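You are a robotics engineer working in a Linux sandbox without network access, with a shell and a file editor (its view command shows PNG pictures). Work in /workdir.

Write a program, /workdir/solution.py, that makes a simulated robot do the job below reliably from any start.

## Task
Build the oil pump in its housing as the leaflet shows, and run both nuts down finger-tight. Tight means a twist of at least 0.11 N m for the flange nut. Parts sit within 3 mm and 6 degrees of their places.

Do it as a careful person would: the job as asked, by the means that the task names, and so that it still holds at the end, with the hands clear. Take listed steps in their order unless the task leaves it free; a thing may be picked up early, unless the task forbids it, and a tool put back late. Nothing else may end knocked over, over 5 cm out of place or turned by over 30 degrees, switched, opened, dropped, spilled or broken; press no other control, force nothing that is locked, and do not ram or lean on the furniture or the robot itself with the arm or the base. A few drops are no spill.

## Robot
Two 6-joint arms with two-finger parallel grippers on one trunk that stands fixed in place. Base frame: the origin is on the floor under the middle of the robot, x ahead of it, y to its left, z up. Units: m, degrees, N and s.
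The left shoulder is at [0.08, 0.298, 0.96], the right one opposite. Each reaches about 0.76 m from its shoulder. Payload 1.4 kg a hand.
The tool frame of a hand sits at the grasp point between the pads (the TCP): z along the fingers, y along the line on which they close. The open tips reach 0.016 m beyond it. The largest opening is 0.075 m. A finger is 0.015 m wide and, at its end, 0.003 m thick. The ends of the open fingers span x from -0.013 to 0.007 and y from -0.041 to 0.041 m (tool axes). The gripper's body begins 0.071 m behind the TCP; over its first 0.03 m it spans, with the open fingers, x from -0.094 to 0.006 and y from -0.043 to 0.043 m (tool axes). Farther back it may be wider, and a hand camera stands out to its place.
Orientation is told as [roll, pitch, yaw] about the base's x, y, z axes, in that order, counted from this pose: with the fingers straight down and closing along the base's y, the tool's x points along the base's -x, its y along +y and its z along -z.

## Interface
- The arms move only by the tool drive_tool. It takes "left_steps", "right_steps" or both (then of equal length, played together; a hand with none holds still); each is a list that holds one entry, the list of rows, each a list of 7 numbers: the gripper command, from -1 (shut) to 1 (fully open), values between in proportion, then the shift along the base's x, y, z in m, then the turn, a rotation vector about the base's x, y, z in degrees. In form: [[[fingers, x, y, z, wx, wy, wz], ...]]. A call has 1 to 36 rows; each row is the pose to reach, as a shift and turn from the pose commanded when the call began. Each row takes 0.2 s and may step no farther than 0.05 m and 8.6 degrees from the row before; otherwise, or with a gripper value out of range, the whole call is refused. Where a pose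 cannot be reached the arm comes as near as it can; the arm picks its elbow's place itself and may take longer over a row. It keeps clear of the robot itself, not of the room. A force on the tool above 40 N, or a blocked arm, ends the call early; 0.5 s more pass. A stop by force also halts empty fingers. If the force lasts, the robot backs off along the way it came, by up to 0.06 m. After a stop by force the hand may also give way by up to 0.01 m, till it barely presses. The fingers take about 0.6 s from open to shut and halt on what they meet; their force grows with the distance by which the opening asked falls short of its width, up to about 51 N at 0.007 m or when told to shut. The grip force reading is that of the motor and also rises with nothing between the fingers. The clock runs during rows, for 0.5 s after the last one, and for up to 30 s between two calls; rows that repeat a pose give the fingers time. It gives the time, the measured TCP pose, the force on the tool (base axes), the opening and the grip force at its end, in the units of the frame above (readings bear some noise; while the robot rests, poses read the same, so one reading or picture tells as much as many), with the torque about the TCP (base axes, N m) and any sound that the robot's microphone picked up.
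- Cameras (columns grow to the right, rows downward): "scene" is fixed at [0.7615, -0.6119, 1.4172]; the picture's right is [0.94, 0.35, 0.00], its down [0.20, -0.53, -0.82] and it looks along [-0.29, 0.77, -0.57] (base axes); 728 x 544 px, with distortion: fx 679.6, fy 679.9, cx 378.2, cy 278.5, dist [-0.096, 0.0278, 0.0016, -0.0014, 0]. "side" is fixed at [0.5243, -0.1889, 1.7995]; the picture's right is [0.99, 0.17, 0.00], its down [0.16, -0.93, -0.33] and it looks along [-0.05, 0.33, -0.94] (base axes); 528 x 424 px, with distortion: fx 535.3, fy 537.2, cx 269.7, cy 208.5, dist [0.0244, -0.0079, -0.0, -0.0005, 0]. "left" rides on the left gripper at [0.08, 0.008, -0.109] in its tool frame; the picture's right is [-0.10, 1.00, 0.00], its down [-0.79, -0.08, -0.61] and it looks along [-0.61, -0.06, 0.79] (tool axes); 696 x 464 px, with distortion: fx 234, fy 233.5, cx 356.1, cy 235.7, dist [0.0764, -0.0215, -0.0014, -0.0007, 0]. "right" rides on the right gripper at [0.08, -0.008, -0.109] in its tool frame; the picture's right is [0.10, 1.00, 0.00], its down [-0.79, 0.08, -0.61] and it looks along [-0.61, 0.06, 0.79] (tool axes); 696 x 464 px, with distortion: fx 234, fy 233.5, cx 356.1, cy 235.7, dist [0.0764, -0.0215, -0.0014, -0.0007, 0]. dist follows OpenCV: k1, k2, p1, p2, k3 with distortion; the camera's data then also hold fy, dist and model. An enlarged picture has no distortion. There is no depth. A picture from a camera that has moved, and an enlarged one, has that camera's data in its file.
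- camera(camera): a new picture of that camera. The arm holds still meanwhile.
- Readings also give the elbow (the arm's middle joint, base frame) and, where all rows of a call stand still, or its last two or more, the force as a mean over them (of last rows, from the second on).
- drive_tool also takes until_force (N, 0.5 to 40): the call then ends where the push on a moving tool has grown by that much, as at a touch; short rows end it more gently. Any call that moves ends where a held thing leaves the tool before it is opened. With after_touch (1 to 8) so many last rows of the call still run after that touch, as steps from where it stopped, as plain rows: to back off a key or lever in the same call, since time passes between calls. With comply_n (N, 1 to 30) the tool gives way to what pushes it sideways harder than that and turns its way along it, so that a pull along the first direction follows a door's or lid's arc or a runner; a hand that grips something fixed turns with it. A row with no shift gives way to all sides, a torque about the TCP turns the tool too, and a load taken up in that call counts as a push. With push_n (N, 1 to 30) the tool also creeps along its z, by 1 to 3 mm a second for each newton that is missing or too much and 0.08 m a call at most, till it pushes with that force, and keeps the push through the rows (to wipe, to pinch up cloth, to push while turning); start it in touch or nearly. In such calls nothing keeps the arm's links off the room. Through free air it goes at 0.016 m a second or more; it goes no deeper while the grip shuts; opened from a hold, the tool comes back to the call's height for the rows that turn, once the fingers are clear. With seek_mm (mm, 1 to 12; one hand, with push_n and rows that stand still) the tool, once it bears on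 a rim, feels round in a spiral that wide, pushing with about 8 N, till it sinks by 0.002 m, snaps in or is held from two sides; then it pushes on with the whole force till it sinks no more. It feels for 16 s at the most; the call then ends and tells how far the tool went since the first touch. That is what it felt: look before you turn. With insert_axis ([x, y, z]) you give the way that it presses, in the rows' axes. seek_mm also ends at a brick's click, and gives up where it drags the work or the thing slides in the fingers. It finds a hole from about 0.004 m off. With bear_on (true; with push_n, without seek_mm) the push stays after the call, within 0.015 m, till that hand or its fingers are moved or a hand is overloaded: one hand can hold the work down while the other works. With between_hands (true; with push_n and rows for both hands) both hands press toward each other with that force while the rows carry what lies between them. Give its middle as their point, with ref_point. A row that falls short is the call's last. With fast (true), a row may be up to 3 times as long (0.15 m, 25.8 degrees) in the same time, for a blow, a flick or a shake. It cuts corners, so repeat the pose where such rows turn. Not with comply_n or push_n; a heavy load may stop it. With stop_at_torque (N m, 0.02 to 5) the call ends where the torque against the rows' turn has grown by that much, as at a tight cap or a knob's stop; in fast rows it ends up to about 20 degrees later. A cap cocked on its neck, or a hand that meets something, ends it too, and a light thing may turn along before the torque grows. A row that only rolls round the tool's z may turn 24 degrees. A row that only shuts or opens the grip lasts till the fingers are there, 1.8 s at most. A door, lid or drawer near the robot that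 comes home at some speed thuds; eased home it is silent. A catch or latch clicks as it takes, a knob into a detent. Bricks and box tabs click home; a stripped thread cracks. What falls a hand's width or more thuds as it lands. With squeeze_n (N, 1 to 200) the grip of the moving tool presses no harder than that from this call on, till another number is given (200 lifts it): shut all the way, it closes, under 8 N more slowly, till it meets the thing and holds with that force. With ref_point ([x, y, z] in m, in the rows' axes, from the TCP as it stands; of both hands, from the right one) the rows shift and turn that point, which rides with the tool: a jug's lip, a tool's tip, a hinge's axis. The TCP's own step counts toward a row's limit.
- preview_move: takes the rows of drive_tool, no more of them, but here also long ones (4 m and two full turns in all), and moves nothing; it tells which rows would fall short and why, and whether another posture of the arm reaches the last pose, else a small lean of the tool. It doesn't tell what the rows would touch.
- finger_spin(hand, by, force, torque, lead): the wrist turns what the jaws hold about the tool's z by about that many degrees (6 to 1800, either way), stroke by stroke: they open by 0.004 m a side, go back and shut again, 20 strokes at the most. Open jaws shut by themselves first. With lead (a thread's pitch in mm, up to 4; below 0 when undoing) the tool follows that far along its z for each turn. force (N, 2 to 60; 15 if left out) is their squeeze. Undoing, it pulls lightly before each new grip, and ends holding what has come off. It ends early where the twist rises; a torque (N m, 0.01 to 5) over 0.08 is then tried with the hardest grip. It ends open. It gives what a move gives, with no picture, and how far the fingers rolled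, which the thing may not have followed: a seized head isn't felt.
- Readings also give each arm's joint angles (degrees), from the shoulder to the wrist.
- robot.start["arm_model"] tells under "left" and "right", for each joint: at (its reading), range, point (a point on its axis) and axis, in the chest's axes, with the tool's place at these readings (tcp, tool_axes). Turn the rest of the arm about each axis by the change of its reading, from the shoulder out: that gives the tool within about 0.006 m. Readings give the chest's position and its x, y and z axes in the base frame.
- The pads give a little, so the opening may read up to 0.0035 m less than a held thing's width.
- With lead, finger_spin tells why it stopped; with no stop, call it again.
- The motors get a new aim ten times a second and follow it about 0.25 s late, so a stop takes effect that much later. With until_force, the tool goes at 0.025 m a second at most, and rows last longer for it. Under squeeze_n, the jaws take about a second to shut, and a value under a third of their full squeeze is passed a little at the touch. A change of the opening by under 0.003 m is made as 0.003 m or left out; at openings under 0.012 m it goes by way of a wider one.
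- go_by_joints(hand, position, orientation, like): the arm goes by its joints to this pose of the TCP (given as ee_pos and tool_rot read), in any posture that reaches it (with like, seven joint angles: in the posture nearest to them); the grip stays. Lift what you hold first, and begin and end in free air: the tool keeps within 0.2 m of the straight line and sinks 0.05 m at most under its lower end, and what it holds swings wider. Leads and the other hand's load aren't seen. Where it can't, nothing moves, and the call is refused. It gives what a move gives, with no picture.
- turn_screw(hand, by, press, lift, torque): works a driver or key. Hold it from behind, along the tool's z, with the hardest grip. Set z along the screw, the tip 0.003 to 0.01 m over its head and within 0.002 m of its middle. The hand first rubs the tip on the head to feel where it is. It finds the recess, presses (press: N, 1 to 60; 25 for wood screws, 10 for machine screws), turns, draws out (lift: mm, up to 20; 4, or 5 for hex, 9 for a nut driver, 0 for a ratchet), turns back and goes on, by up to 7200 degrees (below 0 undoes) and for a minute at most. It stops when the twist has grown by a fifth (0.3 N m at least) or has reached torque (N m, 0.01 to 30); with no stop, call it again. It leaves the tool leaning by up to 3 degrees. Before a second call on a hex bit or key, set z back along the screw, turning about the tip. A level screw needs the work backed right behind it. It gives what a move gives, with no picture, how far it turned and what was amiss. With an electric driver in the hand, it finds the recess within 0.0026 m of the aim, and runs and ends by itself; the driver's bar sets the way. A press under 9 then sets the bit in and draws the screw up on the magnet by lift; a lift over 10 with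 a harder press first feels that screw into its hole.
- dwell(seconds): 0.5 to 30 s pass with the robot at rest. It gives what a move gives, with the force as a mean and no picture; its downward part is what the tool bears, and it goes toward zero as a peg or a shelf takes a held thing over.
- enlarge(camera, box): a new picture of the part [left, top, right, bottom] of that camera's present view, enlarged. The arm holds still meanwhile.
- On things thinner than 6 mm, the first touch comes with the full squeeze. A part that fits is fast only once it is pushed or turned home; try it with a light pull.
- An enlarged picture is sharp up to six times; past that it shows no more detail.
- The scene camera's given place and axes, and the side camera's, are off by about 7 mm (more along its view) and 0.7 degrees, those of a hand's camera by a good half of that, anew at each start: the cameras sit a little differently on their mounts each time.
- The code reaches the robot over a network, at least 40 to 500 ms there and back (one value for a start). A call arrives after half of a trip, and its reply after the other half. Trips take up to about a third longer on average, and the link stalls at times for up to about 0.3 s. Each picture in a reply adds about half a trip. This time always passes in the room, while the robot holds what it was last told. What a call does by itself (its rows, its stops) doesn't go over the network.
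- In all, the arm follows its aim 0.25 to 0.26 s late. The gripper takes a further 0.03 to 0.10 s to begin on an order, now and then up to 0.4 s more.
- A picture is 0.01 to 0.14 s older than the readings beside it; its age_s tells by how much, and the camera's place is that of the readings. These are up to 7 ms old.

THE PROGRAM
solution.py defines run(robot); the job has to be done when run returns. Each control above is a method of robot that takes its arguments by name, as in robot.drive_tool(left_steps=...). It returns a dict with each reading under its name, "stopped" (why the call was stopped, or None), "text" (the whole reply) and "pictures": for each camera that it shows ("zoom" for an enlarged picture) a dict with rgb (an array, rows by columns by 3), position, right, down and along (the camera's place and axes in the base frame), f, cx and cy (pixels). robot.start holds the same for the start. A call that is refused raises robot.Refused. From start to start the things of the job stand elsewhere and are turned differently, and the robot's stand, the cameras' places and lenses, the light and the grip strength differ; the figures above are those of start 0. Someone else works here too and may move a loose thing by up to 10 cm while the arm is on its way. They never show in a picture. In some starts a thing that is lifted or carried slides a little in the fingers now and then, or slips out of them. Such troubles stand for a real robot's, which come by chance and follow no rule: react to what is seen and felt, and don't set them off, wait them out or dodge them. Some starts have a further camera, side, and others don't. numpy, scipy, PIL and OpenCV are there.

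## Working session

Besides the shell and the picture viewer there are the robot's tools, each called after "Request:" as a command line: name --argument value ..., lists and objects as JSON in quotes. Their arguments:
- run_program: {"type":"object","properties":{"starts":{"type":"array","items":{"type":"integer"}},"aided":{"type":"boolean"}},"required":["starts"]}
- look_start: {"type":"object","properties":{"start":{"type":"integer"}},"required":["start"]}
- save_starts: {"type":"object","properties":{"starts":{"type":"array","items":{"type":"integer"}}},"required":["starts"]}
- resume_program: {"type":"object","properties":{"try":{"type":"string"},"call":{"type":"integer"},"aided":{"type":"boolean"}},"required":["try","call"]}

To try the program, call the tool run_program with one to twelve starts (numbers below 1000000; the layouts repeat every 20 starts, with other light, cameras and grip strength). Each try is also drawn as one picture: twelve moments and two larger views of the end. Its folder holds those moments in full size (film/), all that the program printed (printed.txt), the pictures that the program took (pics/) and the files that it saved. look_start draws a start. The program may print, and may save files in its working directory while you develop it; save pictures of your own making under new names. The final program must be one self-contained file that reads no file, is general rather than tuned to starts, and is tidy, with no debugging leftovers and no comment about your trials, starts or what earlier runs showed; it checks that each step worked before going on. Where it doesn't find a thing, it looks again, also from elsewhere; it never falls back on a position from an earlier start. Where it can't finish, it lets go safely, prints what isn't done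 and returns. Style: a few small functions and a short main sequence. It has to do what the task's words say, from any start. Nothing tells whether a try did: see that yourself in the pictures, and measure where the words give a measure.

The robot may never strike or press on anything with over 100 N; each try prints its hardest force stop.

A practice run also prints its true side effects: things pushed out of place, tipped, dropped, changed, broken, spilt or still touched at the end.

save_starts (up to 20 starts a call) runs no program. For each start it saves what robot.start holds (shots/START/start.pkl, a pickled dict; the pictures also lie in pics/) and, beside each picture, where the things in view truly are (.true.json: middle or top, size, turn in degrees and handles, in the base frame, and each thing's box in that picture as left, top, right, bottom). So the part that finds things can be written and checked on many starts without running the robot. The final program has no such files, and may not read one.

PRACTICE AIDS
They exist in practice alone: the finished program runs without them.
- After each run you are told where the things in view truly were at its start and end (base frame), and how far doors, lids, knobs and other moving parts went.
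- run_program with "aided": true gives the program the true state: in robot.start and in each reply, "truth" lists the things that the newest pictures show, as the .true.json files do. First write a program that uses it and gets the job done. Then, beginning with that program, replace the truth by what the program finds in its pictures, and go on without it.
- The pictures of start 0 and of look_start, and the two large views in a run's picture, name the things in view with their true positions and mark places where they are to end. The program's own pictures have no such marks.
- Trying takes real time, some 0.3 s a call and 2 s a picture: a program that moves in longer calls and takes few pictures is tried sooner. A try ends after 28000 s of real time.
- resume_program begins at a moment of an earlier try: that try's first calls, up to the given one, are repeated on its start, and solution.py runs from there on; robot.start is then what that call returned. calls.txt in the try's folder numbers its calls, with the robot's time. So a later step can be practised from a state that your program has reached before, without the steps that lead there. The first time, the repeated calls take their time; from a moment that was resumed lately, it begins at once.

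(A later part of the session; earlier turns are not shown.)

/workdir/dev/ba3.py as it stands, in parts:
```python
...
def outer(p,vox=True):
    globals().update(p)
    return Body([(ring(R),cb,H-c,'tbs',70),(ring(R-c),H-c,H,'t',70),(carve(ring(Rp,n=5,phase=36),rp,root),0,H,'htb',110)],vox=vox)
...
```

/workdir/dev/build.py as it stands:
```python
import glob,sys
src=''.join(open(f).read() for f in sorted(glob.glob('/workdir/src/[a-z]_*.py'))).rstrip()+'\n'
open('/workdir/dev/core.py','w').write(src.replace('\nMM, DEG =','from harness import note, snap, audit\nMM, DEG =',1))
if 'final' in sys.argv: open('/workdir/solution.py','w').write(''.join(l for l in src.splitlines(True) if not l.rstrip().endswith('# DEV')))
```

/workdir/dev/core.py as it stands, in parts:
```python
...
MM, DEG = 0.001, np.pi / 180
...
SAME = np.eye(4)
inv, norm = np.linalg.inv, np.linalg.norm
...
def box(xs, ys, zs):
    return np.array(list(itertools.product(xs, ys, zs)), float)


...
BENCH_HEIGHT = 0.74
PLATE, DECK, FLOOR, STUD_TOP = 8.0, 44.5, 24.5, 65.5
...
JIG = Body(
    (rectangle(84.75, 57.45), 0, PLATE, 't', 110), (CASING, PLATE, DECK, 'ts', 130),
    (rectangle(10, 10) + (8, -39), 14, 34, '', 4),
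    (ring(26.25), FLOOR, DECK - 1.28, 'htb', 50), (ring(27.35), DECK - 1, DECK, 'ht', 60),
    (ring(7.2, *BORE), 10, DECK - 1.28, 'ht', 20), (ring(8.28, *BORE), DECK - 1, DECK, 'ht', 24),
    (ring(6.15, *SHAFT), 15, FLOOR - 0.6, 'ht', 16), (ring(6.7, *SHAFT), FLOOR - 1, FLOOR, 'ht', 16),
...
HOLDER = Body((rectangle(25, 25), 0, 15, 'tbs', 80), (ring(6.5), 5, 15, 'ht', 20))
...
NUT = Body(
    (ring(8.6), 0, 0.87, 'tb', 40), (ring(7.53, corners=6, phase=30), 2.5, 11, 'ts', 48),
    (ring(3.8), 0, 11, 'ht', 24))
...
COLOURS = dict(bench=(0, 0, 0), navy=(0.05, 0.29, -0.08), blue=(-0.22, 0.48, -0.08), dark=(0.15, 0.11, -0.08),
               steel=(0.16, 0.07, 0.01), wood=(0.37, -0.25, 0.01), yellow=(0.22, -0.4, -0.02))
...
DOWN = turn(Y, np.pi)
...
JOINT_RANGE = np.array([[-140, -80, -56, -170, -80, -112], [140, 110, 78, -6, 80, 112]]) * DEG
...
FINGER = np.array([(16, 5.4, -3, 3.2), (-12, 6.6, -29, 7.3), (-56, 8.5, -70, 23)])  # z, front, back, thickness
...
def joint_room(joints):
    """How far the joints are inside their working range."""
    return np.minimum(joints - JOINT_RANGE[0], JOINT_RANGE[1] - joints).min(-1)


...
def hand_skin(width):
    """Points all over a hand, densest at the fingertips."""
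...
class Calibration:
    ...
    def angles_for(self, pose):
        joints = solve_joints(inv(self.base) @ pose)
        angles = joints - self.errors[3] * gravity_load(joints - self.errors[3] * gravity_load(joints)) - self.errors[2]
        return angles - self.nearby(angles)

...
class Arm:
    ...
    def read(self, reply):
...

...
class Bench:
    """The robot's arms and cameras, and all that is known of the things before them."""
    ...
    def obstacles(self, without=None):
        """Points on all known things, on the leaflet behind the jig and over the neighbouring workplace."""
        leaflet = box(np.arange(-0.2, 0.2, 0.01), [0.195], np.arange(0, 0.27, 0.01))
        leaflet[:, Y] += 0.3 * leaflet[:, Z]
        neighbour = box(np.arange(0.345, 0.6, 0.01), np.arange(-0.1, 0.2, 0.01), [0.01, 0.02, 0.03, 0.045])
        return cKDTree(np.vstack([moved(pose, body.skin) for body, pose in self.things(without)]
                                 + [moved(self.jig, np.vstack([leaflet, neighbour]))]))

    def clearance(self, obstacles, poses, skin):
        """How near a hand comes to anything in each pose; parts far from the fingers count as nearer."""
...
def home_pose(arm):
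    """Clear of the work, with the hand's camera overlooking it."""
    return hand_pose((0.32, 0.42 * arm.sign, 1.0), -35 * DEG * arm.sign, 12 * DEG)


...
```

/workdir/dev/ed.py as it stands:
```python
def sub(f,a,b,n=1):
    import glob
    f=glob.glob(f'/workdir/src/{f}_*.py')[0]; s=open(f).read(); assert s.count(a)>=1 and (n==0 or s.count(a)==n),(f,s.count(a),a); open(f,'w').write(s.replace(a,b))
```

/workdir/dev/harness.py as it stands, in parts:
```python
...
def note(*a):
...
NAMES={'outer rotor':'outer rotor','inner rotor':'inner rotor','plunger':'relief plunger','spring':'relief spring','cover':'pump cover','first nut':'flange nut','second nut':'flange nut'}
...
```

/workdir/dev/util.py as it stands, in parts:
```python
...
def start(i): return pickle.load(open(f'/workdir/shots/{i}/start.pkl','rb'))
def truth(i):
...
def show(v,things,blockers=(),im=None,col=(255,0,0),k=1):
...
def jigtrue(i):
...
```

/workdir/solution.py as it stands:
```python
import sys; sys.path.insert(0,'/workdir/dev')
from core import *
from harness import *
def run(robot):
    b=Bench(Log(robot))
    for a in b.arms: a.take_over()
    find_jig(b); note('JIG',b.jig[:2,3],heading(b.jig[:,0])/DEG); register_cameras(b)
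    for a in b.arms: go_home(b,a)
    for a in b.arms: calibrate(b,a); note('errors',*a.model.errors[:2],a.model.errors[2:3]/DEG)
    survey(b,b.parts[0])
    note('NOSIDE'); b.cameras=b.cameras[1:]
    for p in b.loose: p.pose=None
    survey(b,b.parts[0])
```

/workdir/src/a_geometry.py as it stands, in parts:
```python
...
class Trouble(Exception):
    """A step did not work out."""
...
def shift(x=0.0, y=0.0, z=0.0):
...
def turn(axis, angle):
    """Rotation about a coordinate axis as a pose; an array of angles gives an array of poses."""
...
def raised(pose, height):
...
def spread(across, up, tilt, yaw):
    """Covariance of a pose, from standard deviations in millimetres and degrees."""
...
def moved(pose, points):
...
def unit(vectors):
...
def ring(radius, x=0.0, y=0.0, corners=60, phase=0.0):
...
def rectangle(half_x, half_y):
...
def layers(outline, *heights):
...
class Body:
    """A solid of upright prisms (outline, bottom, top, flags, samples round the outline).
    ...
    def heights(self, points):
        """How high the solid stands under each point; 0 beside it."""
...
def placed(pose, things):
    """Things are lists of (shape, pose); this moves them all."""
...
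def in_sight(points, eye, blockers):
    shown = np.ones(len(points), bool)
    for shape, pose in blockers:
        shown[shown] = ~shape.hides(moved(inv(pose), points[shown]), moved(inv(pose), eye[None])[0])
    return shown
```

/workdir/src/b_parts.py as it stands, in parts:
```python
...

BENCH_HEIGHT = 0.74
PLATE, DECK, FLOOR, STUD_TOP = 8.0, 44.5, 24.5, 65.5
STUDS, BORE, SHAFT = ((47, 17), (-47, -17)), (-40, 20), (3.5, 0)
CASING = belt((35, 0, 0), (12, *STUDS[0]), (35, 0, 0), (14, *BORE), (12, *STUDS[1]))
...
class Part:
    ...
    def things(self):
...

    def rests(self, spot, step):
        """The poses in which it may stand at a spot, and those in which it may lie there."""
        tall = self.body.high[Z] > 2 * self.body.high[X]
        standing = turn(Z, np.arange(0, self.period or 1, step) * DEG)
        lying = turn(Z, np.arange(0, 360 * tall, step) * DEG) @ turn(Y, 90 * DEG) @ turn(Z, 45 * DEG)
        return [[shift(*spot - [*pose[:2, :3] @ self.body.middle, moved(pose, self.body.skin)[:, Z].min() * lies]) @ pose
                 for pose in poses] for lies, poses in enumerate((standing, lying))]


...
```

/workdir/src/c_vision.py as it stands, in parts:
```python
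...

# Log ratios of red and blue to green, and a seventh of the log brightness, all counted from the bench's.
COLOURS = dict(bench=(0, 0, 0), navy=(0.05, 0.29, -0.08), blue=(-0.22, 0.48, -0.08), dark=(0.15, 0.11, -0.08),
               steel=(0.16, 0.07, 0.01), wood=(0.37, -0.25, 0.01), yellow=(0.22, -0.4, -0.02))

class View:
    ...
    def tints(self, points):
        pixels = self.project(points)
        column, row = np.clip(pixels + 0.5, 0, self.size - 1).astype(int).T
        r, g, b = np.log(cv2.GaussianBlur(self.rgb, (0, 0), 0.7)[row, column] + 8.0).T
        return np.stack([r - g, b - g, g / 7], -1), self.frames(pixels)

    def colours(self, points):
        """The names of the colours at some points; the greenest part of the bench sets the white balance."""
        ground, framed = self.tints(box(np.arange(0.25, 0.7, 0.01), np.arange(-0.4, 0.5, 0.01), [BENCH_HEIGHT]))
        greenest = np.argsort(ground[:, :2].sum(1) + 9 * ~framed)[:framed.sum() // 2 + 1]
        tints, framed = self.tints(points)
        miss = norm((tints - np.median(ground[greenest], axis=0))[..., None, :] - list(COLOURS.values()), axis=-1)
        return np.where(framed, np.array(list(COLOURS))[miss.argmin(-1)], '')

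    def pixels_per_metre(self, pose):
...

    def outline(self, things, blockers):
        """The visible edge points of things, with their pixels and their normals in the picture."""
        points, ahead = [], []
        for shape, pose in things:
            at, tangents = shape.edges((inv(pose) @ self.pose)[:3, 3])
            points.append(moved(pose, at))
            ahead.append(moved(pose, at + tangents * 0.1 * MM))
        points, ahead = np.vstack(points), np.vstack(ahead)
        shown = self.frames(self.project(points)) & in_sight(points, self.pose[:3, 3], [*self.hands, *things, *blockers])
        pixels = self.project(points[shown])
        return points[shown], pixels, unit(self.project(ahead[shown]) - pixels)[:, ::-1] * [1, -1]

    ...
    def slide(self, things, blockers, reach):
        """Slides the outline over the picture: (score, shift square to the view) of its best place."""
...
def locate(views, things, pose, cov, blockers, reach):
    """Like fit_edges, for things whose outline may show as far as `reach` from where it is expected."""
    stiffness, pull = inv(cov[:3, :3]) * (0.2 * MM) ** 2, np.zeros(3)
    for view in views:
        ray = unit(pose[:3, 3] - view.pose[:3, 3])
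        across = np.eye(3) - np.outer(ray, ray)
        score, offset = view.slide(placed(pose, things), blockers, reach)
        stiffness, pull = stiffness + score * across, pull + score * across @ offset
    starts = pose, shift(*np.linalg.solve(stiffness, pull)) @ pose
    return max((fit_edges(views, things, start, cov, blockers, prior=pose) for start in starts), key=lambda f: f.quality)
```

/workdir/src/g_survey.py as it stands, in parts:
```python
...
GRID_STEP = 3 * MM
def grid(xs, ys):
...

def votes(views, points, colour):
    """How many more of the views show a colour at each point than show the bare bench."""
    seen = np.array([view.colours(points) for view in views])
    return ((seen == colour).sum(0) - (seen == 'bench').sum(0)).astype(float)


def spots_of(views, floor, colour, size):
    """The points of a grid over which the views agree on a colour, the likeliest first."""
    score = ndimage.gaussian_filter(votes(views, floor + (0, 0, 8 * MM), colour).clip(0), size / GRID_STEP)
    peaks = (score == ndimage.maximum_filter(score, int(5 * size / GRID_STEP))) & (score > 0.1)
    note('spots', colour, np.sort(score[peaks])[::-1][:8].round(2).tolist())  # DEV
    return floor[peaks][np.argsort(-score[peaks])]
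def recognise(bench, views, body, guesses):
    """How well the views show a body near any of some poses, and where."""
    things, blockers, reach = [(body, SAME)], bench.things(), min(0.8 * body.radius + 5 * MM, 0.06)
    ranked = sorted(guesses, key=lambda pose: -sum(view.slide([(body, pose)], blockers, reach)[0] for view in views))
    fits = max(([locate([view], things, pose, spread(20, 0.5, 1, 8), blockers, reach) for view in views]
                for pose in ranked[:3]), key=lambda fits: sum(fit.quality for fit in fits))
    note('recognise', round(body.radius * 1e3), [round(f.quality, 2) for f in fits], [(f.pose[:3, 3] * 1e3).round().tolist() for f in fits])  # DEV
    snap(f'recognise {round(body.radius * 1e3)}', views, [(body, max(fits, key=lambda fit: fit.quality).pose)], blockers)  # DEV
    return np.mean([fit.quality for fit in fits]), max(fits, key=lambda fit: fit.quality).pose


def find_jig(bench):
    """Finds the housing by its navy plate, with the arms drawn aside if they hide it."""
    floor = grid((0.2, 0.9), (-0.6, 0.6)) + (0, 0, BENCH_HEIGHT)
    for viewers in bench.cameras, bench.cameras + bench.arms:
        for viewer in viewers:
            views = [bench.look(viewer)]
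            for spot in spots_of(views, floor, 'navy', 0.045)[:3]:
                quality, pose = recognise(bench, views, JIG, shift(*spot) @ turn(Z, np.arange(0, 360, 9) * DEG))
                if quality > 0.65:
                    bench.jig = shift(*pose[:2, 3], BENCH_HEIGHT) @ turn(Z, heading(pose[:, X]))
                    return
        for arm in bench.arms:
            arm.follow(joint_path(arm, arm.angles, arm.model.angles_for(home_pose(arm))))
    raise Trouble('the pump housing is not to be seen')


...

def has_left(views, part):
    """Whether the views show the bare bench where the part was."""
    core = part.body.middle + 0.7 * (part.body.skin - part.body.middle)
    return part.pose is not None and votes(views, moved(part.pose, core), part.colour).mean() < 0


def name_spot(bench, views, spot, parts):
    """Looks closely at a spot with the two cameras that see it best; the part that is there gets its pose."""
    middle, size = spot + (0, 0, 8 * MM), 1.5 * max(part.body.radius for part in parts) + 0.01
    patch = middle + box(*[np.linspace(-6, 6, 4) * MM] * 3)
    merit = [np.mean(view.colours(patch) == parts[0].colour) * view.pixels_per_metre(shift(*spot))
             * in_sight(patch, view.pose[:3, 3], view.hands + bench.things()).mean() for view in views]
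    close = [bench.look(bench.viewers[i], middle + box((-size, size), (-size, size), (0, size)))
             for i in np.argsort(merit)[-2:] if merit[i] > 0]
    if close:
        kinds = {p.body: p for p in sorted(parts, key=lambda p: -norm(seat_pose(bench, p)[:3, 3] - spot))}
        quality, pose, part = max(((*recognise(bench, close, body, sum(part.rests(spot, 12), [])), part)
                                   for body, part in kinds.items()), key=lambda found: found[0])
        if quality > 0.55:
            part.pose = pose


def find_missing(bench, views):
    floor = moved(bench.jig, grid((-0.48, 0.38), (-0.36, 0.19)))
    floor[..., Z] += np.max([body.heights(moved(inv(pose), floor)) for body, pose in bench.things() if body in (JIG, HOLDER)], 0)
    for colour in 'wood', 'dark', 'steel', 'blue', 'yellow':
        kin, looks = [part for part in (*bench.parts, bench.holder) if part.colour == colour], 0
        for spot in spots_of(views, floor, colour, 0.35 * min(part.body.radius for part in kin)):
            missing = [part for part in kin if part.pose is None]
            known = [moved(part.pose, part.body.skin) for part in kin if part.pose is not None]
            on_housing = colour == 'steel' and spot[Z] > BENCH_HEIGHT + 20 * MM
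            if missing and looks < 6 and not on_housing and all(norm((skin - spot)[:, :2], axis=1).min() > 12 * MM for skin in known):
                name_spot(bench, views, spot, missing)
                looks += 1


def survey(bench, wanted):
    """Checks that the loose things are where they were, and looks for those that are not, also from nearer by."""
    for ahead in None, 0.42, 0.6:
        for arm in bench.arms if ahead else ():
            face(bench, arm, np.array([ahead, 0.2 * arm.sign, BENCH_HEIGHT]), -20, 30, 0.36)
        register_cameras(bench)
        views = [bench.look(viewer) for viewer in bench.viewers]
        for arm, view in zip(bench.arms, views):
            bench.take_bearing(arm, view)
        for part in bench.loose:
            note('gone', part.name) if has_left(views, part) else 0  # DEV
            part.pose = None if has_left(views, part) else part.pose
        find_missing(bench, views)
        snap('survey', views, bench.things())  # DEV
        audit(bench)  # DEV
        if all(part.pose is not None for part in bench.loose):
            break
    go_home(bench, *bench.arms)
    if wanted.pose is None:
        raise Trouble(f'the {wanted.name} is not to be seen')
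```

View /workdir/view/a.png

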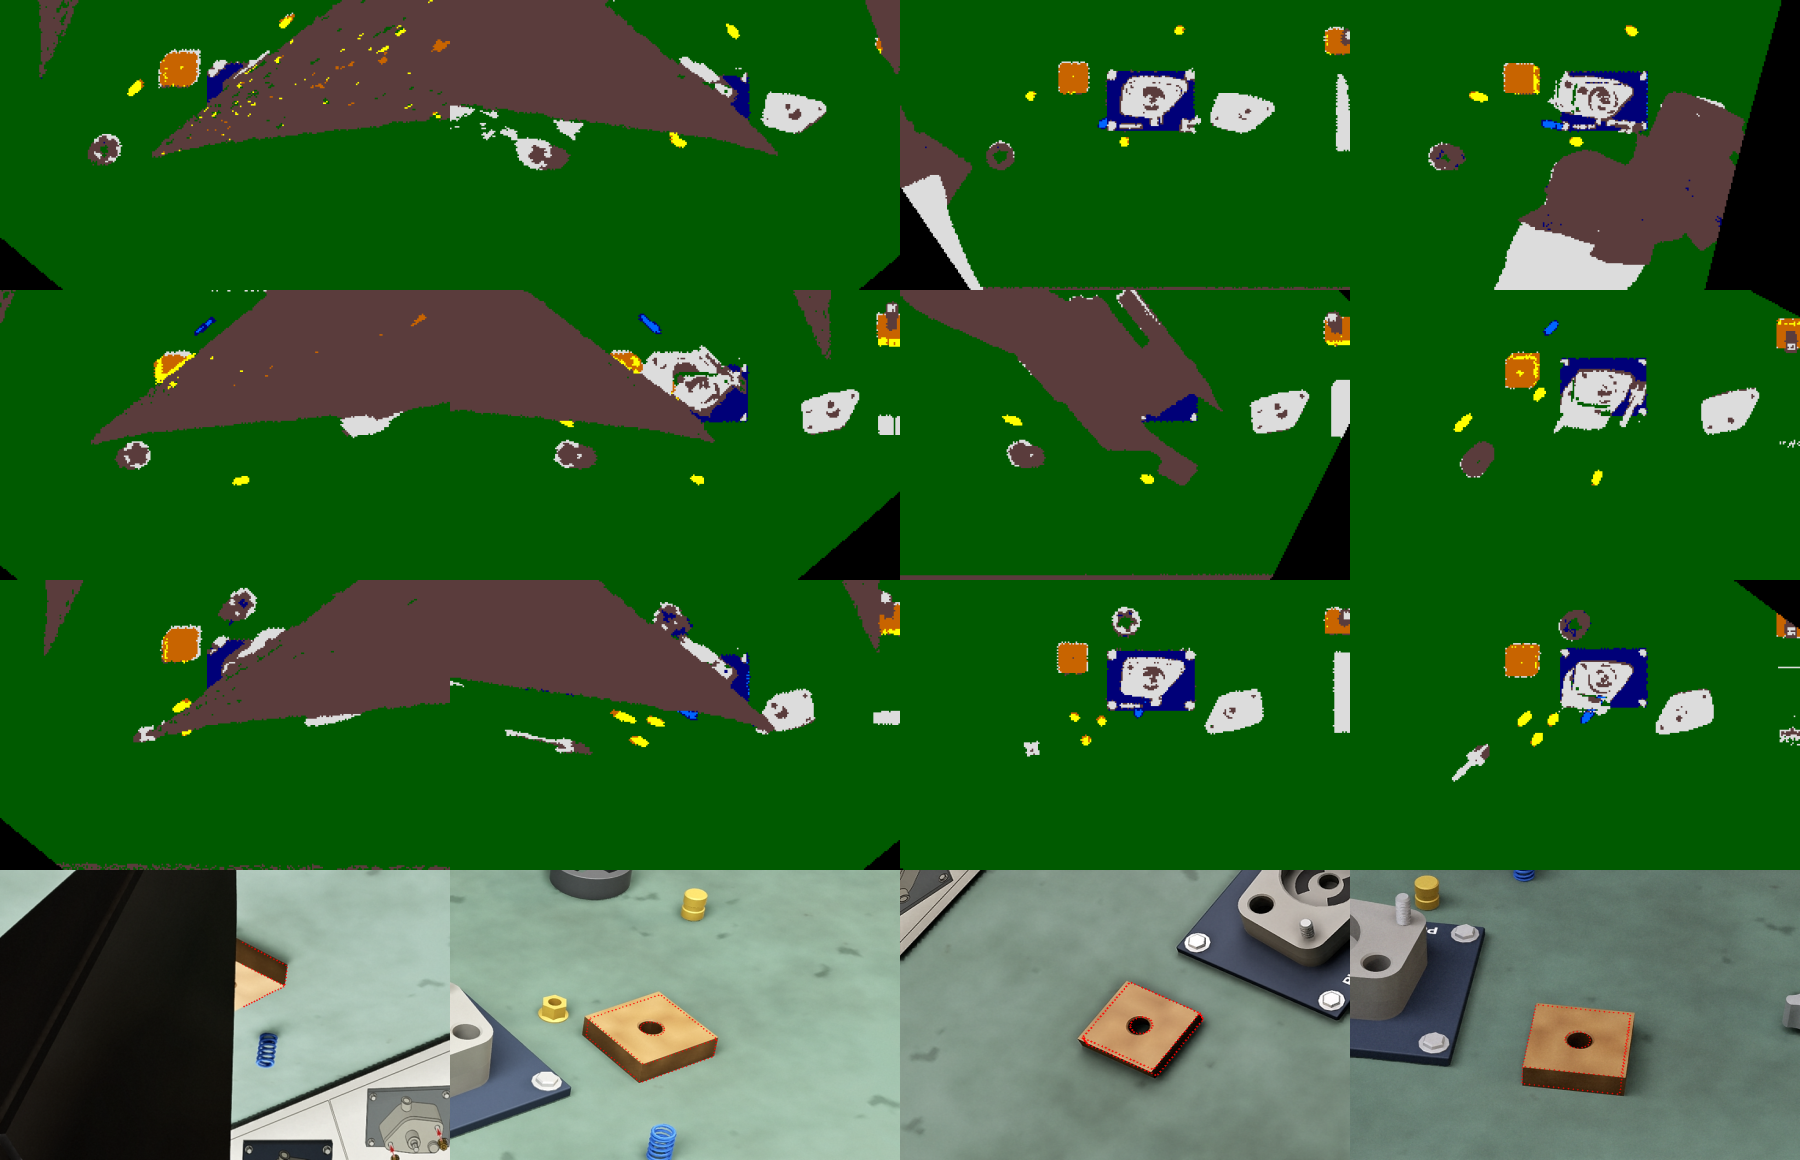

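```bash
cd /workdir/dev; cat > t8.py <<'E'
from t4 import *
D=pickle.load(open('sv.pkl','rb')); H=[(v,h[1]) for d in D.values() for h in d['hold'] for v in h[0]]
for a,h,r in [(25.5,15,6.5),(26,15,6.5),(26,14,6.5),(26,16,6.5),(26.5,15,6.5),(26.5,14,6.5),(26,14,7),(26,15,7),(27,14,7),(26,13,7)]:
    B=Body((rectangle(a,a),0,h,'tbs',80),(ring(r),5,h,'ht',20))
    print(a,h,r,np.mean([locate([v],[(B,SAME)],p,spread(20,.5,1,8),[],0.005).quality for v,p in H]).round(2))
E
python t8.py; python - <<'E'
from ed import sub
sub('c','''COLOURS = dict(bench=(0, 0, 0), navy=(0.05, 0.29, -0.08), blue=(-0.22, 0.48, -0.08), dark=(0.15, 0.11, -0.08),
               steel=(0.16, 0.07, 0.01), wood=(0.37, -0.25, 0.01), yellow=(0.22, -0.4, -0.02))''','''COLOURS = dict(bench=(0, 0), navy=(0.04, 0.29), blue=(-0.22, 0.48), grey=(0.15, 0.09), wood=(0.37, -0.25), yellow=(0.22, -0.4))''')
sub('c',"# Log ratios of red and blue to green, and a seventh of the log brightness, all counted from the bench's.","# Log ratios of red and of blue to green, counted from those of the bench.")
sub('c','np.stack([r - g, b - g, g / 7], -1)','np.stack([r - g, b - g], -1)'); sub('c','ground[:, :2].sum(1)','ground.sum(1)')
sub('c','def colours(self, points):','def colours(self, points, blockers):')
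sub('c','''"""The names of the colours at some points; the greenest''','''"""The colour's name at each point that is in sight; the greenest''')
sub('c','''        return np.where(framed, np.array(list(COLOURS))[miss.argmin(-1)], '')''','''        shown = framed & in_sight(points, self.pose[:3, 3], [*self.hands, *blockers])
        return np.where(shown, np.array(list(COLOURS))[miss.argmin(-1)], '')''')
sub('a','shown = np.ones(len(points), bool)','shown = np.ones(points.shape[:-1], bool)')
sub('b',"'dark'","'grey'"); sub('b',"'steel'","'grey'",2)
sub('f','(0.32, 0.42 * arm.sign, 1.0), -35 * DEG * arm.sign, 12 * DEG','(0.3, 0.49 * arm.sign, 1.0), 5 * DEG * arm.sign, 18 * DEG')
sub('g','''def votes(views, points, colour):
    """How many more of the views show a colour at each point than show the bare bench."""
    seen = np.array([view.colours(points) for view in views])
    return ((seen == colour).sum(0) - (seen == 'bench').sum(0)).astype(float)


def spots_of(views, floor, colour, size):
    """The points of a grid over which the views agree on a colour, the likeliest first."""
    score = ndimage.gaussian_filter(votes(views, floor + (0, 0, 8 * MM), colour).clip(0), size / GRID_STEP)
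    peaks = (score == ndimage.maximum_filter(score, int(5 * size / GRID_STEP))) & (score > 0.1)
    note('spots', colour, np''','''def votes(seen, colour):
    """From the colours seen by some views: near 1 where they agree on this one, near -1 where on the bare bench."""
    seen = np.array(seen)
    return ((seen == colour).sum(0) - (seen == 'bench').sum(0)) / ((seen != '').sum(0) + 0.5)


def spots_of(floor, score, size):
    """The points of a grid where blobs of about some size have their middles, the strongest first."""
    score = ndimage.gaussian_filter(score.clip(0), size / GRID_STEP)
    peaks = (score == ndimage.maximum_filter(score, int(4 * size / GRID_STEP))) & (score > 0.07)
    note('spots', np''')
sub('g','''    return np.mean([fit.quality for fit in fits]), max(fits, key=lambda fit: fit.quality).pose
''','''    pose = max(fits, key=lambda fit: fit.quality).pose
    weights = [fit.quality ** 8 * view.leverage(pose)[:2, :2] + 1e-9 * np.eye(2) for fit, view in zip(fits, views)]
    middle = np.linalg.solve(sum(weights), sum(weight @ fit.pose[:2, 3] for weight, fit in zip(weights, fits)))
    return np.mean([fit.quality for fit in fits]), shift(*middle - pose[:2, 3]) @ pose
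''')
sub('g',"spots_of(views, floor, 'navy', 0.045)","spots_of(floor, votes([views[0].colours(floor, ())], 'navy'), 0.045)")
sub('g','''def has_left(views, part):
    """Whether the views show the bare bench where the part was."""
    core = part.body.middle + 0.7 * (part.body.skin - part.body.middle)
    return part.pose is not None and votes(views, moved(part.pose, core), part.colour).mean() < 0
''','''def forget_moved(bench, views):
    """Forgets the places of loose things where the views show the bare bench; True if there are any."""
    places = {part: moved(part.pose, 0.7 * part.body.skin + 0.3 * part.body.middle)
              for part in bench.loose if part.pose is not None}
    for part, core in places.items():
        note('vote', part.name, votes([view.colours(core, bench.things(part)) for view in views], part.colour).mean())  # DEV
        if votes([view.colours(core, bench.things(part)) for view in views], part.colour).mean() < -0.05:
            part.pose = None
    return any(part.pose is None for part in places)
''')
sub('g','''    merit = [np.mean(view.colours(patch) == parts[0].colour) * view.pixels_per_metre(shift(*spot))
             * in_sight(patch, view.pose[:3, 3], view.hands + bench.things()).mean() for view in views]
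''','''    rim = spot + layers(ring(size), 0)
    merit = [np.mean(view.colours(patch, bench.things()) == parts[0].colour) * view.pixels_per_metre(shift(*spot))
             * np.isin(view.colours(rim, ()), ('bench', 'navy')).mean() for view in views]
''')
s=open('../src/g_survey.py').read(); i,j=s.index('def find_missing'),s.index('def survey')
open('../src/g_survey.py','w').write(s[:i]+'''def find_missing(bench, views):
    """Examines the spots that have the colour of a missing thing and are not explained by a known one."""
    places = grid((-0.48, 0.45), (-0.36, 0.19))
    floor = moved(bench.jig, places)
    floor[..., Z] += np.max([body.heights(moved(inv(at), floor)) for body, at in bench.things() if body in (JIG, HOLDER)], 0)
    seen = [view.colours(floor + (0, 0, 10 * MM), [(JIG, bench.jig)]) for view in views]
    ours = (places[..., X] < NEIGHBOUR[X]) | (places[..., Y] < NEIGHBOUR[Y])
    for colour in 'wood', 'grey', 'blue', 'yellow':
        kin, looks = [part for part in (*bench.parts, bench.holder) if part.colour == colour], 0
        score = votes(seen, colour) * ours * ((colour != 'grey') | (floor[..., Z] < BENCH_HEIGHT + 20 * MM))
        for spot in spots_of(floor, score, 0.35 * min(part.body.radius for part in kin)):
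            missing = [part for part in kin if part.pose is None]
            if missing and looks < 7 and not any(part.covers(spot) for part in kin if part not in missing):
                name_spot(bench, views, spot, missing)
                looks += 1


'''+s[j:])
sub('g','''        for part in bench.loose:
            note('gone', part.name) if has_left(views, part) else 0  # DEV
            part.pose = None if has_left(views, part) else part.pose
''','''        forget_moved(bench, views)
''')
sub('b','''    def rests(''','''    def covers(self, spot):
        return norm((moved(self.pose, self.body.skin) - spot)[:, :2], axis=1).min() < 0.22 * self.body.radius + 5 * MM

    def rests(''')
sub('b','''PLATE, DECK,''','''LEAFLET, NEIGHBOUR = 0.195, (0.34, -0.105)  # where the leaflet and the next workplace begin, from the jig
PLATE, DECK,''') if 0 else 0
sub('b','''BENCH_HEIGHT = 0.74
''','''BENCH_HEIGHT = 0.74
LEAFLET, NEIGHBOUR = 0.195, (0.34, -0.105)  # where the leaflet and the next workplace begin, in the jig's frame
''')
sub('e','[0.195]','[LEAFLET]'); sub('e','np.arange(0.345, 0.6, 0.01), np.arange(-0.1, 0.2, 0.01)','np.arange(NEIGHBOUR[X], 0.6, 0.01), np.arange(NEIGHBOUR[Y], 0.2, 0.01)')
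sub('g','(-0.36, 0.19)','(-0.36, LEAFLET)')
sub('c','''    def outline(self''','''    def leverage(self, pose):
        """The weight of shifts at a pose: the squared angle by which they show."""
        ray = pose[:3, 3] - self.pose[:3, 3]
        return (np.eye(3) - np.outer(unit(ray), unit(ray))) / (ray @ ray)

    def outline(self''')
sub('c','''    stiffness, pull = inv(cov[:3, :3]) * (0.2 * MM) ** 2, np.zeros(3)
    for view in views:
        ray = unit(pose[:3, 3] - view.pose[:3, 3])
        across = np.eye(3) - np.outer(ray, ray)
        score, offset = view.slide(placed(pose, things), blockers, reach)
        stiffness, pull = stiffness + score * across, pull + score * across @ offset
''','''    stiffness, pull = inv(cov[:3, :3]) * (0.04 * DEG) ** 2, np.zeros(3)
    for view in views:
        score, offset = view.slide(placed(pose, things), blockers, reach)
        stiffness += score * view.leverage(pose)
        pull += score * view.leverage(pose) @ offset
''')
E
cat > ../src/h_plan.py <<'E'
# ---------------------------------------------------------------- choosing grips

SPINS = np.arange(0, 360, 6)
TILTS = np.arange(-42, 67, 6)
JAW_GAP = 12 * MM


def grips_on(part):
    """All tool poses on a part, by spin about its axis and by tilt of the fingers."""
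    leaning = turn(Y, -TILTS * DEG) @ DOWN
    tips = moved(leaning, box(FINGER[0, 1:3], [0], FINGER[0, :1]) * MM)
    leaning[:, X, 3], leaning[:, Z, 3] = 4.6 * MM - tips[..., X].max(1), -tips[..., Z].min(1)
    return shift(*np.r_[part.axis, part.tips] * MM) @ turn(Z, SPINS * DEG)[:, None] @ leaning


def grip_costs(bench, part, pose, obstacles, fine=False):
    """How awkward each grip is for each arm, with the part at a pose; `fine` work wants a well bent elbow."""
    tools = pose @ grips_on(part)
    angles, higher = np.array([[arm.model.angles_for(raised(tools, up)) for arm in bench.arms] for up in (0, 0.035)])
    room = np.minimum(joint_room(angles), joint_room(higher))
    usable = (room > 0).any(0) & (abs(tools[..., Z, Y]) < 0.3) & (tools[..., Z, Z] < -0.3)
    clear = np.zeros(usable.shape)
    clear[usable] = bench.clearance(obstacles, tools[usable], hand_skin(part.width * MM + JAW_GAP))
    cost = (3 * np.exp(-room / (6 * DEG)) + (1 + 3 * fine) * np.exp((JOINT_RANGE[0, 2] - angles[..., 2]) / (25 * DEG))
            + (angles[..., 5] / (70 * DEG)) ** 2 + ((TILTS - 22) / 25) ** 2 + 30 * np.exp(-clear / (2.5 * MM))
            + (tools[..., Z, Y] / 0.1) ** 2)
    return np.where((room > 0) & (clear > 2.5 * MM), cost, np.inf)


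def seat_pose(bench, part, height=None):
    x, y, z = part.seat
    return bench.jig @ shift(x * MM, y * MM, (z if height is None else height) * MM)


def turned_stations(bench, part, pose, obstacles, step, fine=False):
    """(pose, grip costs) of an upright part, turned in steps of some degrees about the axis of its grips."""
    costs, axis = grip_costs(bench, part, pose, obstacles, fine), shift(*np.multiply(part.axis, MM))
    return [(pose @ axis @ turn(Z, yaw * DEG) @ inv(axis), np.roll(costs, -yaw // 6, axis=1)) for yaw in range(0, 360, step)]


def free_spots(bench, part, obstacles):
    """A few places apart from each other where a part can be set down, the most central first."""
    spots, chosen = box(np.arange(0.32, 0.6, 0.02), np.arange(-0.3, 0.31, 0.02), [BENCH_HEIGHT]), []
    for spot in sorted(spots, key=lambda spot: norm(spot[:2] - (0.36, 0))):
        if obstacles.query(spot)[0] > part.body.radius + 0.03 and all(norm(spot - other) > 0.11 for other in chosen):
            chosen.append(spot)
    return chosen[:7]


def layovers(bench, part, obstacles):
    """Stations on the bench where a part can be taken anew: standing, or lying as it does now but turned."""
    stations = []
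    for spot in free_spots(bench, part, obstacles):
        stations += turned_stations(bench, part, shift(*spot), obstacles, 12)
        for yaw in SPINS[::5] if part.pose[Z, Z] < 0.5 else ():
            pose = shift(*spot[:2]) @ turn(Z, yaw * DEG) @ shift(*-part.pose[:2, 3]) @ part.pose
            pose = raised(pose, BENCH_HEIGHT - moved(pose, part.body.skin)[:, Z].min())
            stations.append((pose, grip_costs(bench, part, pose, obstacles)))
    return stations


def plan_move(bench, part):
    """The first leg of the easiest way to the seat: the arm, its grip, the goal and whether that is the seat."""
    obstacles = bench.obstacles(part)
    off_flats = np.where((SPINS % 60 != 30) & (part.body is NUT), np.inf, 0)[:, None]
    take = grip_costs(bench, part, part.pose, obstacles) + off_flats
    goals = seats = turned_stations(bench, part, seat_pose(bench, part, part.release + 6), obstacles,
                                    part.period if part.period > 60 else 6, fine=True)
    if min((take + costs).min() for _, costs in seats) > 8:
        stops = layovers(bench, part, obstacles)
        for _ in range(2):
            onward = np.min([costs for _, costs in goals], axis=0) + off_flats
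            goals = seats + [(pose, costs + (costs + onward).min() + 2) for pose, costs in stops]
    totals = np.array([take + costs for _, costs in goals])
    goal, arm, spin, tilt = np.unravel_index(totals.argmin(), totals.shape)
    note('plan', part.name, totals.min(), bench.arms[arm].name, SPINS[spin], TILTS[tilt], goal < len(seats), goals[goal][0][:3, 3])  # DEV
    if totals.min() == np.inf:
        raise Trouble(f'the {part.name} cannot be gripped where it is')
    return bench.arms[arm], grips_on(part)[spin, tilt], goals[goal][0], goal < len(seats)


E
python build.py; cat > t4.py <<'E'
from util import *; from core import *
import time
from harness import NAMES
def from_truth(b,tr):
    tr=list(tr)
    for p in b.parts:
        c=sorted([t for t in tr if t['name']==NAMES[p.name]],key=lambda t:t['centre'][1])
        if c:
            t=c[0]; tr=[x for x in tr if x['centre']!=t['centre']]; p.pose=shift(*t['centre'][:2],t['foot_top_z'][0])@turn(Z,t['yaw']*DEG)
            if t.get('tilt',0)>45: p.pose=shift(*t['centre'])@turn(Z,np.pi)@turn(Y,np.pi/2)@turn(Z,np.pi/4)@shift(z=-.034)
def fake(i):
    class R: pass
    R.start=start(i); b=Bench(R); b.jig=jigtrue(i); b.holder.pose=b.jig@shift(-.15,.04); from_truth(b,truth(i)); return b
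if __name__=='__main__':
  import core; core.note=lambda *a:print(f'{a[1][:5]} {a[2]:.1f} {a[3][0]} {a[5]}'+('' if a[6] else f' via {a[7].round(2)}'),end=' | ')
  for i in range(20):
    b=fake(i); t=time.time(); print(i,end=' ')
    for p in b.parts:
        for k in range(4):
            try: _,_,p.pose,done=plan_move(b,p)
            except Trouble: break
            if done: break
        p.pose=seat_pose(b,p); p.seated=True
    print(round(time.time()-t,1))
E
grep JIG ../runs/013_start0/log.txt; grep " AT " ../runs/013_start0/log.txt | head -3; python t4.py
```

```text
25.5 15 6.5 0.59
26 15 6.5 0.8
26 14 6.5 0.73
26 16 6.5 0.91
26.5 15 6.5 0.72
26.5 14 6.5 0.69
26 14 7 0.76
26 15 7 0.8
27 14 7 0.61
26 13 7 0.75
[3 2] JIG [0.54 0.2 ] -45.3466
[66 81]   AT outer rotor [-81.7, 111.2, 9.9] 105.2 0.0
[66 81]   AT inner rotor [89.1, -192.8, 34.6] 111.0 0.1
[66 81]   AT plunger [-110.2, -119.5, 10.1] 45.2 0.2
0 outer 1.8 l 24 | inner 0.9 l 30 | plung 1.3 l 24 | sprin 1.3 l 24 | cover 9.7 l 48 via [0.36 0.   0.74] | cover 1.2 l 24 | first 12.4 l 24 | secon inf l -42 | 11.8
1 outer 2.6 l 36 | inner 1.2 r 30 | plung 2.3 l 36 | sprin 3.8 l 36 | cover 1.1 r 30 | first 4.3 r 42 | secon 2.7 l 30 | 6.3
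2 outer 2.5 l 36 | inner 2.0 r 42 | plung 2.4 l 30 | sprin 2.1 r 36 | cover 1.6 r 30 | first 2.4 r 30 | secon inf l -42 | 7.1
3 outer 1.4 r 30 | inner 1.1 r 30 | plung 2.0 r 36 | sprin 4.3 r 42 | cover 1.0 r 24 | first 2.2 r 24 | secon 2.6 r 30 | 6.2
4 outer 4.1 l 42 | inner 1.2 r 30 | plung 2.0 r 36 | sprin 4.2 l 48 | cover 1.0 r 30 | first 2.2 r 30 | secon 2.4 r 30 | 6.6
5 outer 1.9 r 30 | inner 1.0 r 30 | plung 2.3 r 36 | sprin 2.2 r 36 | cover 1.2 r 30 | first 2.5 r 30 | secon 2.5 r 30 | 5.2
6 outer 1.7 r 30 | inner 2.1 l 36 | plung 1.8 r 30 | sprin 1.7 r 30 | cover 3.0 r 24 | first 3.2 r 30 | secon 4.7 r 30 | 5.9
7 outer 2.2 l 30 | inner 1.1 l 30 | plung 1.9 l 30 | sprin 1.9 l 30 | cover 1.5 r 30 | first 2.9 r 36 | secon 3.1 r 36 | 4.5
8 outer 1.8 r 30 | inner 2.4 r 42 | plung 2.3 l 36 | sprin 3.2 l 36 | cover 1.1 r 30 | first 3.0 r 36 | secon inf l -42 | 7.3
9 outer 1.3 r 24 | inner 0.6 r 24 | plung 1.6 r 30 | sprin 3.5 l 42 | cover 3.6 r 24 | first 2.1 r 24 | secon 2.3 r 30 | 6.5
10 outer 1.7 r 30 | inner 0.7 r 24 | plung 1.5 r 30 | sprin 3.2 r 42 | cover 5.1 r 30 via [ 0.37 -0.12  0.74] | cover 1.7 r 24 | first 2.3 r 24 | secon 2.3 r 30 | 8.7
11 outer 2.1 l 30 | inner 1.1 l 30 | plung 1.9 l 30 | sprin 1.9 l 30 | cover 2.6 r 42 | first 3.1 r 30 | secon 2.2 l 30 | 6.1
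12 outer 1.7 l 24 | inner 1.0 l 24 | plung 1.7 l 30 | sprin 2.1 l 30 | cover 2.8 l 42 | first 2.8 l 30 | secon 2.0 l 24 | 5.5
13 outer 2.2 r 36 | inner 1.3 r 36 | plung 2.1 r 36 | sprin 2.3 l 30 | cover 1.2 r 30 | first 2.5 r 30 | secon 2.3 l 30 | 5.9
14 outer 3.3 r 36 | inner 17.1 l -42 via [0.32 0.1  0.74] | inner 1.0 r 30 | plung 2.3 l 36 | sprin 11.2 l 48 | cover 4.4 l 24 via [0.36 0.   0.74] | cover 1.6 r 30 | first 2.4 r 30 | secon 2.8 r 30 | 17.3
15 outer 2.5 l 36 | inner 0.9 r 30 | plung 2.1 r 36 | sprin 2.3 l 36 | cover 5.8 r 36 | first 2.5 r 30 | secon 2.5 l 30 | 6.0
16 outer 1.5 r 30 | inner 1.1 r 30 | plung 2.7 l 36 | sprin 1.7 r 30 | cover 1.1 r 30 | first 2.3 r 30 | secon 2.3 r 30 | 6.8
17 outer 1.8 r 30 | inner 0.9 r 30 | plung 2.3 l 36 | sprin 2.3 l 36 | cover 1.5 r 30 | first 2.6 r 30 | secon 2.5 r 30 | 5.7
18 outer 3.6 l 42 | inner 1.5 r 36 | plung 2.2 r 36 | sprin 4.0 r 36 | cover 5.3 r 30 | first 3.4 r 30 | secon 2.4 l 30 | 7.1
19 outer 2.3 l 30 | inner 0.8 l 30 | plung 2.1 l 30 | sprin 1.7 l 30 | cover 4.8 l 42 | first 2.8 l 30 | secon 4.7 l 30 | 6.8
```

```bash
cd /workdir/dev; python - <<'E'
from ed import sub
sub('b',"(rectangle(25, 25), 0, 15, 'tbs', 80), (ring(6.5), 5, 15, 'ht', 20)","(rectangle(26, 26), 0, 16, 'tbs', 80), (ring(6.5), 5, 16, 'ht', 20)")
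E
python build.py; cat > t9.py <<'E'
from t4 import *
J=jigtrue(0)
print(np.array([.551,.341])-(J@[-.0817,.1112,0,1])[:2],np.array([.457,.005])-(J@[.0891,-.1928,0,1])[:2])
for i,k in (0,5),(0,6),(2,6),(8,6),(14,3):
    b=fake(i)
    if i==0: b.jig=shift(.0045,0)@b.jig
    for p in b.parts[:k]: p.pose=seat_pose(b,p)
    p=b.parts[k]; print(i,p.pose[:2,3],(inv(b.jig)@p.pose)[:2,3]*1e3); ob=b.obstacles(p); T=p.pose@grips_on(p)
    room=np.array([np.minimum(joint_room(a.model.angles_for(T)),joint_room(a.model.angles_for(raised(T,.035)))) for a in b.arms]).max(0)/DEG
    for gapmm,up in (12,0),(8,0),(12,3):
        c=b.clearance(ob,raised(T,up*MM),hand_skin((p.width+gapmm)*MM))*1e3; c=np.where(room>0,c,-1).max(1)
        print('  ',gapmm,up,' '.join(('[%.0f]' if s%60==30 else '%.0f')%x if x>=0 else '.' for s,x in zip(SPINS,c)))
    print('   room',' '.join('%.0f'%x if x>-9 else '.' for x in room.max(1)))
E
python t9.py
```

```text
[0. 0.] [0. 0.]
0 [0.53 0.1 ] [ 66.82 -74.6 ]
   12 0 2 3 3 4 4 [6] 7 8 10 10 10 10 9 8 6 [5] 4 4 . . . . . . . . . . . . . . . . . . . . 10 10 10 10 10 9 7 [6] 4 3 2 2 2 2 1 1 1 [1] 2 2 2 2
   8 0 4 4 4 5 6 [7] 8 9 10 10 10 10 10 8 7 [6] 5 4 . . . . . . . . . . . . . . . . . . . . 10 10 10 10 10 10 8 [6] 5 4 4 3 3 3 3 3 3 [3] 3 3 3 3
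   12 3 3 4 5 5 6 [7] 8 9 11 12 13 12 10 9 8 [7] 6 5 . . . . . . . . . . . . . . . . . . . . 12 13 14 13 12 9 7 [6] 4 4 3 3 2 2 2 2 2 [2] 2 2 2 3
   room 64 63 63 60 58 55 52 51 51 51 51 51 50 49 48 43 38 30 23 11 -7 . . . . . . . . . -6 . . . . . . -7 1 10 18 24 18 13 13 18 27 36 40 44 48 52 55 58 60 64 63 64 65 65
0 [0.62 0.15] [93.69 27.22]
   12 0 1 1 1 1 1 [1] 1 1 2 3 3 4 . . . . . . . . . . . . . . . . . . . . . . . . . . . . . 3 . . . . . . . . 0 1 1 1 1 [1] 0 2 2 1
   8 0 1 1 1 1 0 [1] 1 1 1 1 2 2 . . . . . . . . 0 . . . . . . . . . . . . . . . . . . . . 1 . . . . . . . . 0 1 1 1 1 [1] 1 2 1 2
   12 3 1 1 1 1 1 [1] 1 1 3 3 4 4 . . . . . . . . . . . . . . . . . . . . . . . . . . . . . 4 . . . . . . . . 0 1 1 0 1 [1] 0 3 2 1
   room 57 57 57 57 56 55 49 44 40 36 30 23 10 5 -5 . . . . . 8 0 -7 . . . . . . . . . . . . . . . . . -3 5 -7 . . . . . . -8 17 26 34 38 42 47 52 56 56 56
2 [ 0.67 -0.07] [ 38. 152.]
   12 0 . . . . . . . . . . . . . . . . . . . 2 10 10 10 4 4 . . . . . . . . . . . . . . . . . . . . . . . . . . . . . . . . . . .
   8 0 . . . . . . . . . . . . . . . . . . . 2 10 10 10 4 4 . . . . . . . . . . . . . . . . . . . . . . . . . . . . . . . . . . .
   12 3 . . . . . . . . . . . . . . . . . . . 2 16 19 19 13 13 . . . . . . . . . . . . . . . . . . . . . . . . . . . . . . . . . . .
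   room . . . . . -9 5 12 16 18 19 19 26 33 38 42 43 44 44 44 44 43 43 40 36 30 22 11 . . . . . . . . . . . . . . . . . . . . . . . . . . . . . . . .
8 [ 0.45 -0.03] [  4. -67.]
   12 0 1 1 1 1 1 [1] 1 1 1 1 1 1 1 1 1 [1] 2 1 2 3 4 4 3 2 1 [1] 1 1 1 1 1 1 1 1 1 [1] 1 1 1 1 1 1 1 1 1 [2] 2 2 . . . . . . 2 [1] 1 1 1 1
   8 0 1 1 1 1 1 [1] 1 1 1 1 1 0 1 1 1 [1] 1 1 2 3 4 4 3 2 2 [1] 1 1 1 1 1 1 1 1 1 [1] 1 1 1 1 1 1 1 1 1 [1] 1 3 . . . . . . 3 [2] 1 1 1 1
   12 3 1 1 1 1 1 [1] 1 1 1 1 1 1 1 1 1 [2] 2 3 4 5 6 6 5 4 3 [2] 1 1 1 1 1 1 1 1 1 [1] 1 1 1 1 1 1 1 1 2 [2] 3 4 . . . . . . 4 [3] 2 1 1 1
   room 12 22 32 38 42 45 49 52 55 58 62 64 63 63 63 63 64 65 60 58 61 63 65 66 66 65 65 65 66 66 65 64 62 59 57 53 48 44 37 32 28 26 27 30 25 17 9 0 -8 . . . . -1 7 15 23 16 9 7
14 [0.67 0.03] [-57. 151.]
   12 0 . . . . . . . . . . . . . . . . . . . . . . . . . . . . . . . . . . . . . . 2 . . . . . . . . . . . . . . . . . . . . .
   8 0 . . . . . . . . . . . . . . . . . . . . . . . . . . . . . . . . . . . . . . 2 . . . . . . . . . . . . . . . . . . . . .
   12 3 . . . . . . . . . . . . . . . . . . . . . . . . . . . . . . . . . 0 0 [1] 1 1 3 . . . . . . . . . . . . . . . . . . . . .
   room . . . . . . . . . . . . . . . . . . . . . . . . . . . . . 7 19 26 32 36 39 41 42 43 42 40 37 34 28 29 31 32 32 30 28 24 19 11 -2 . . . . . . .
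```

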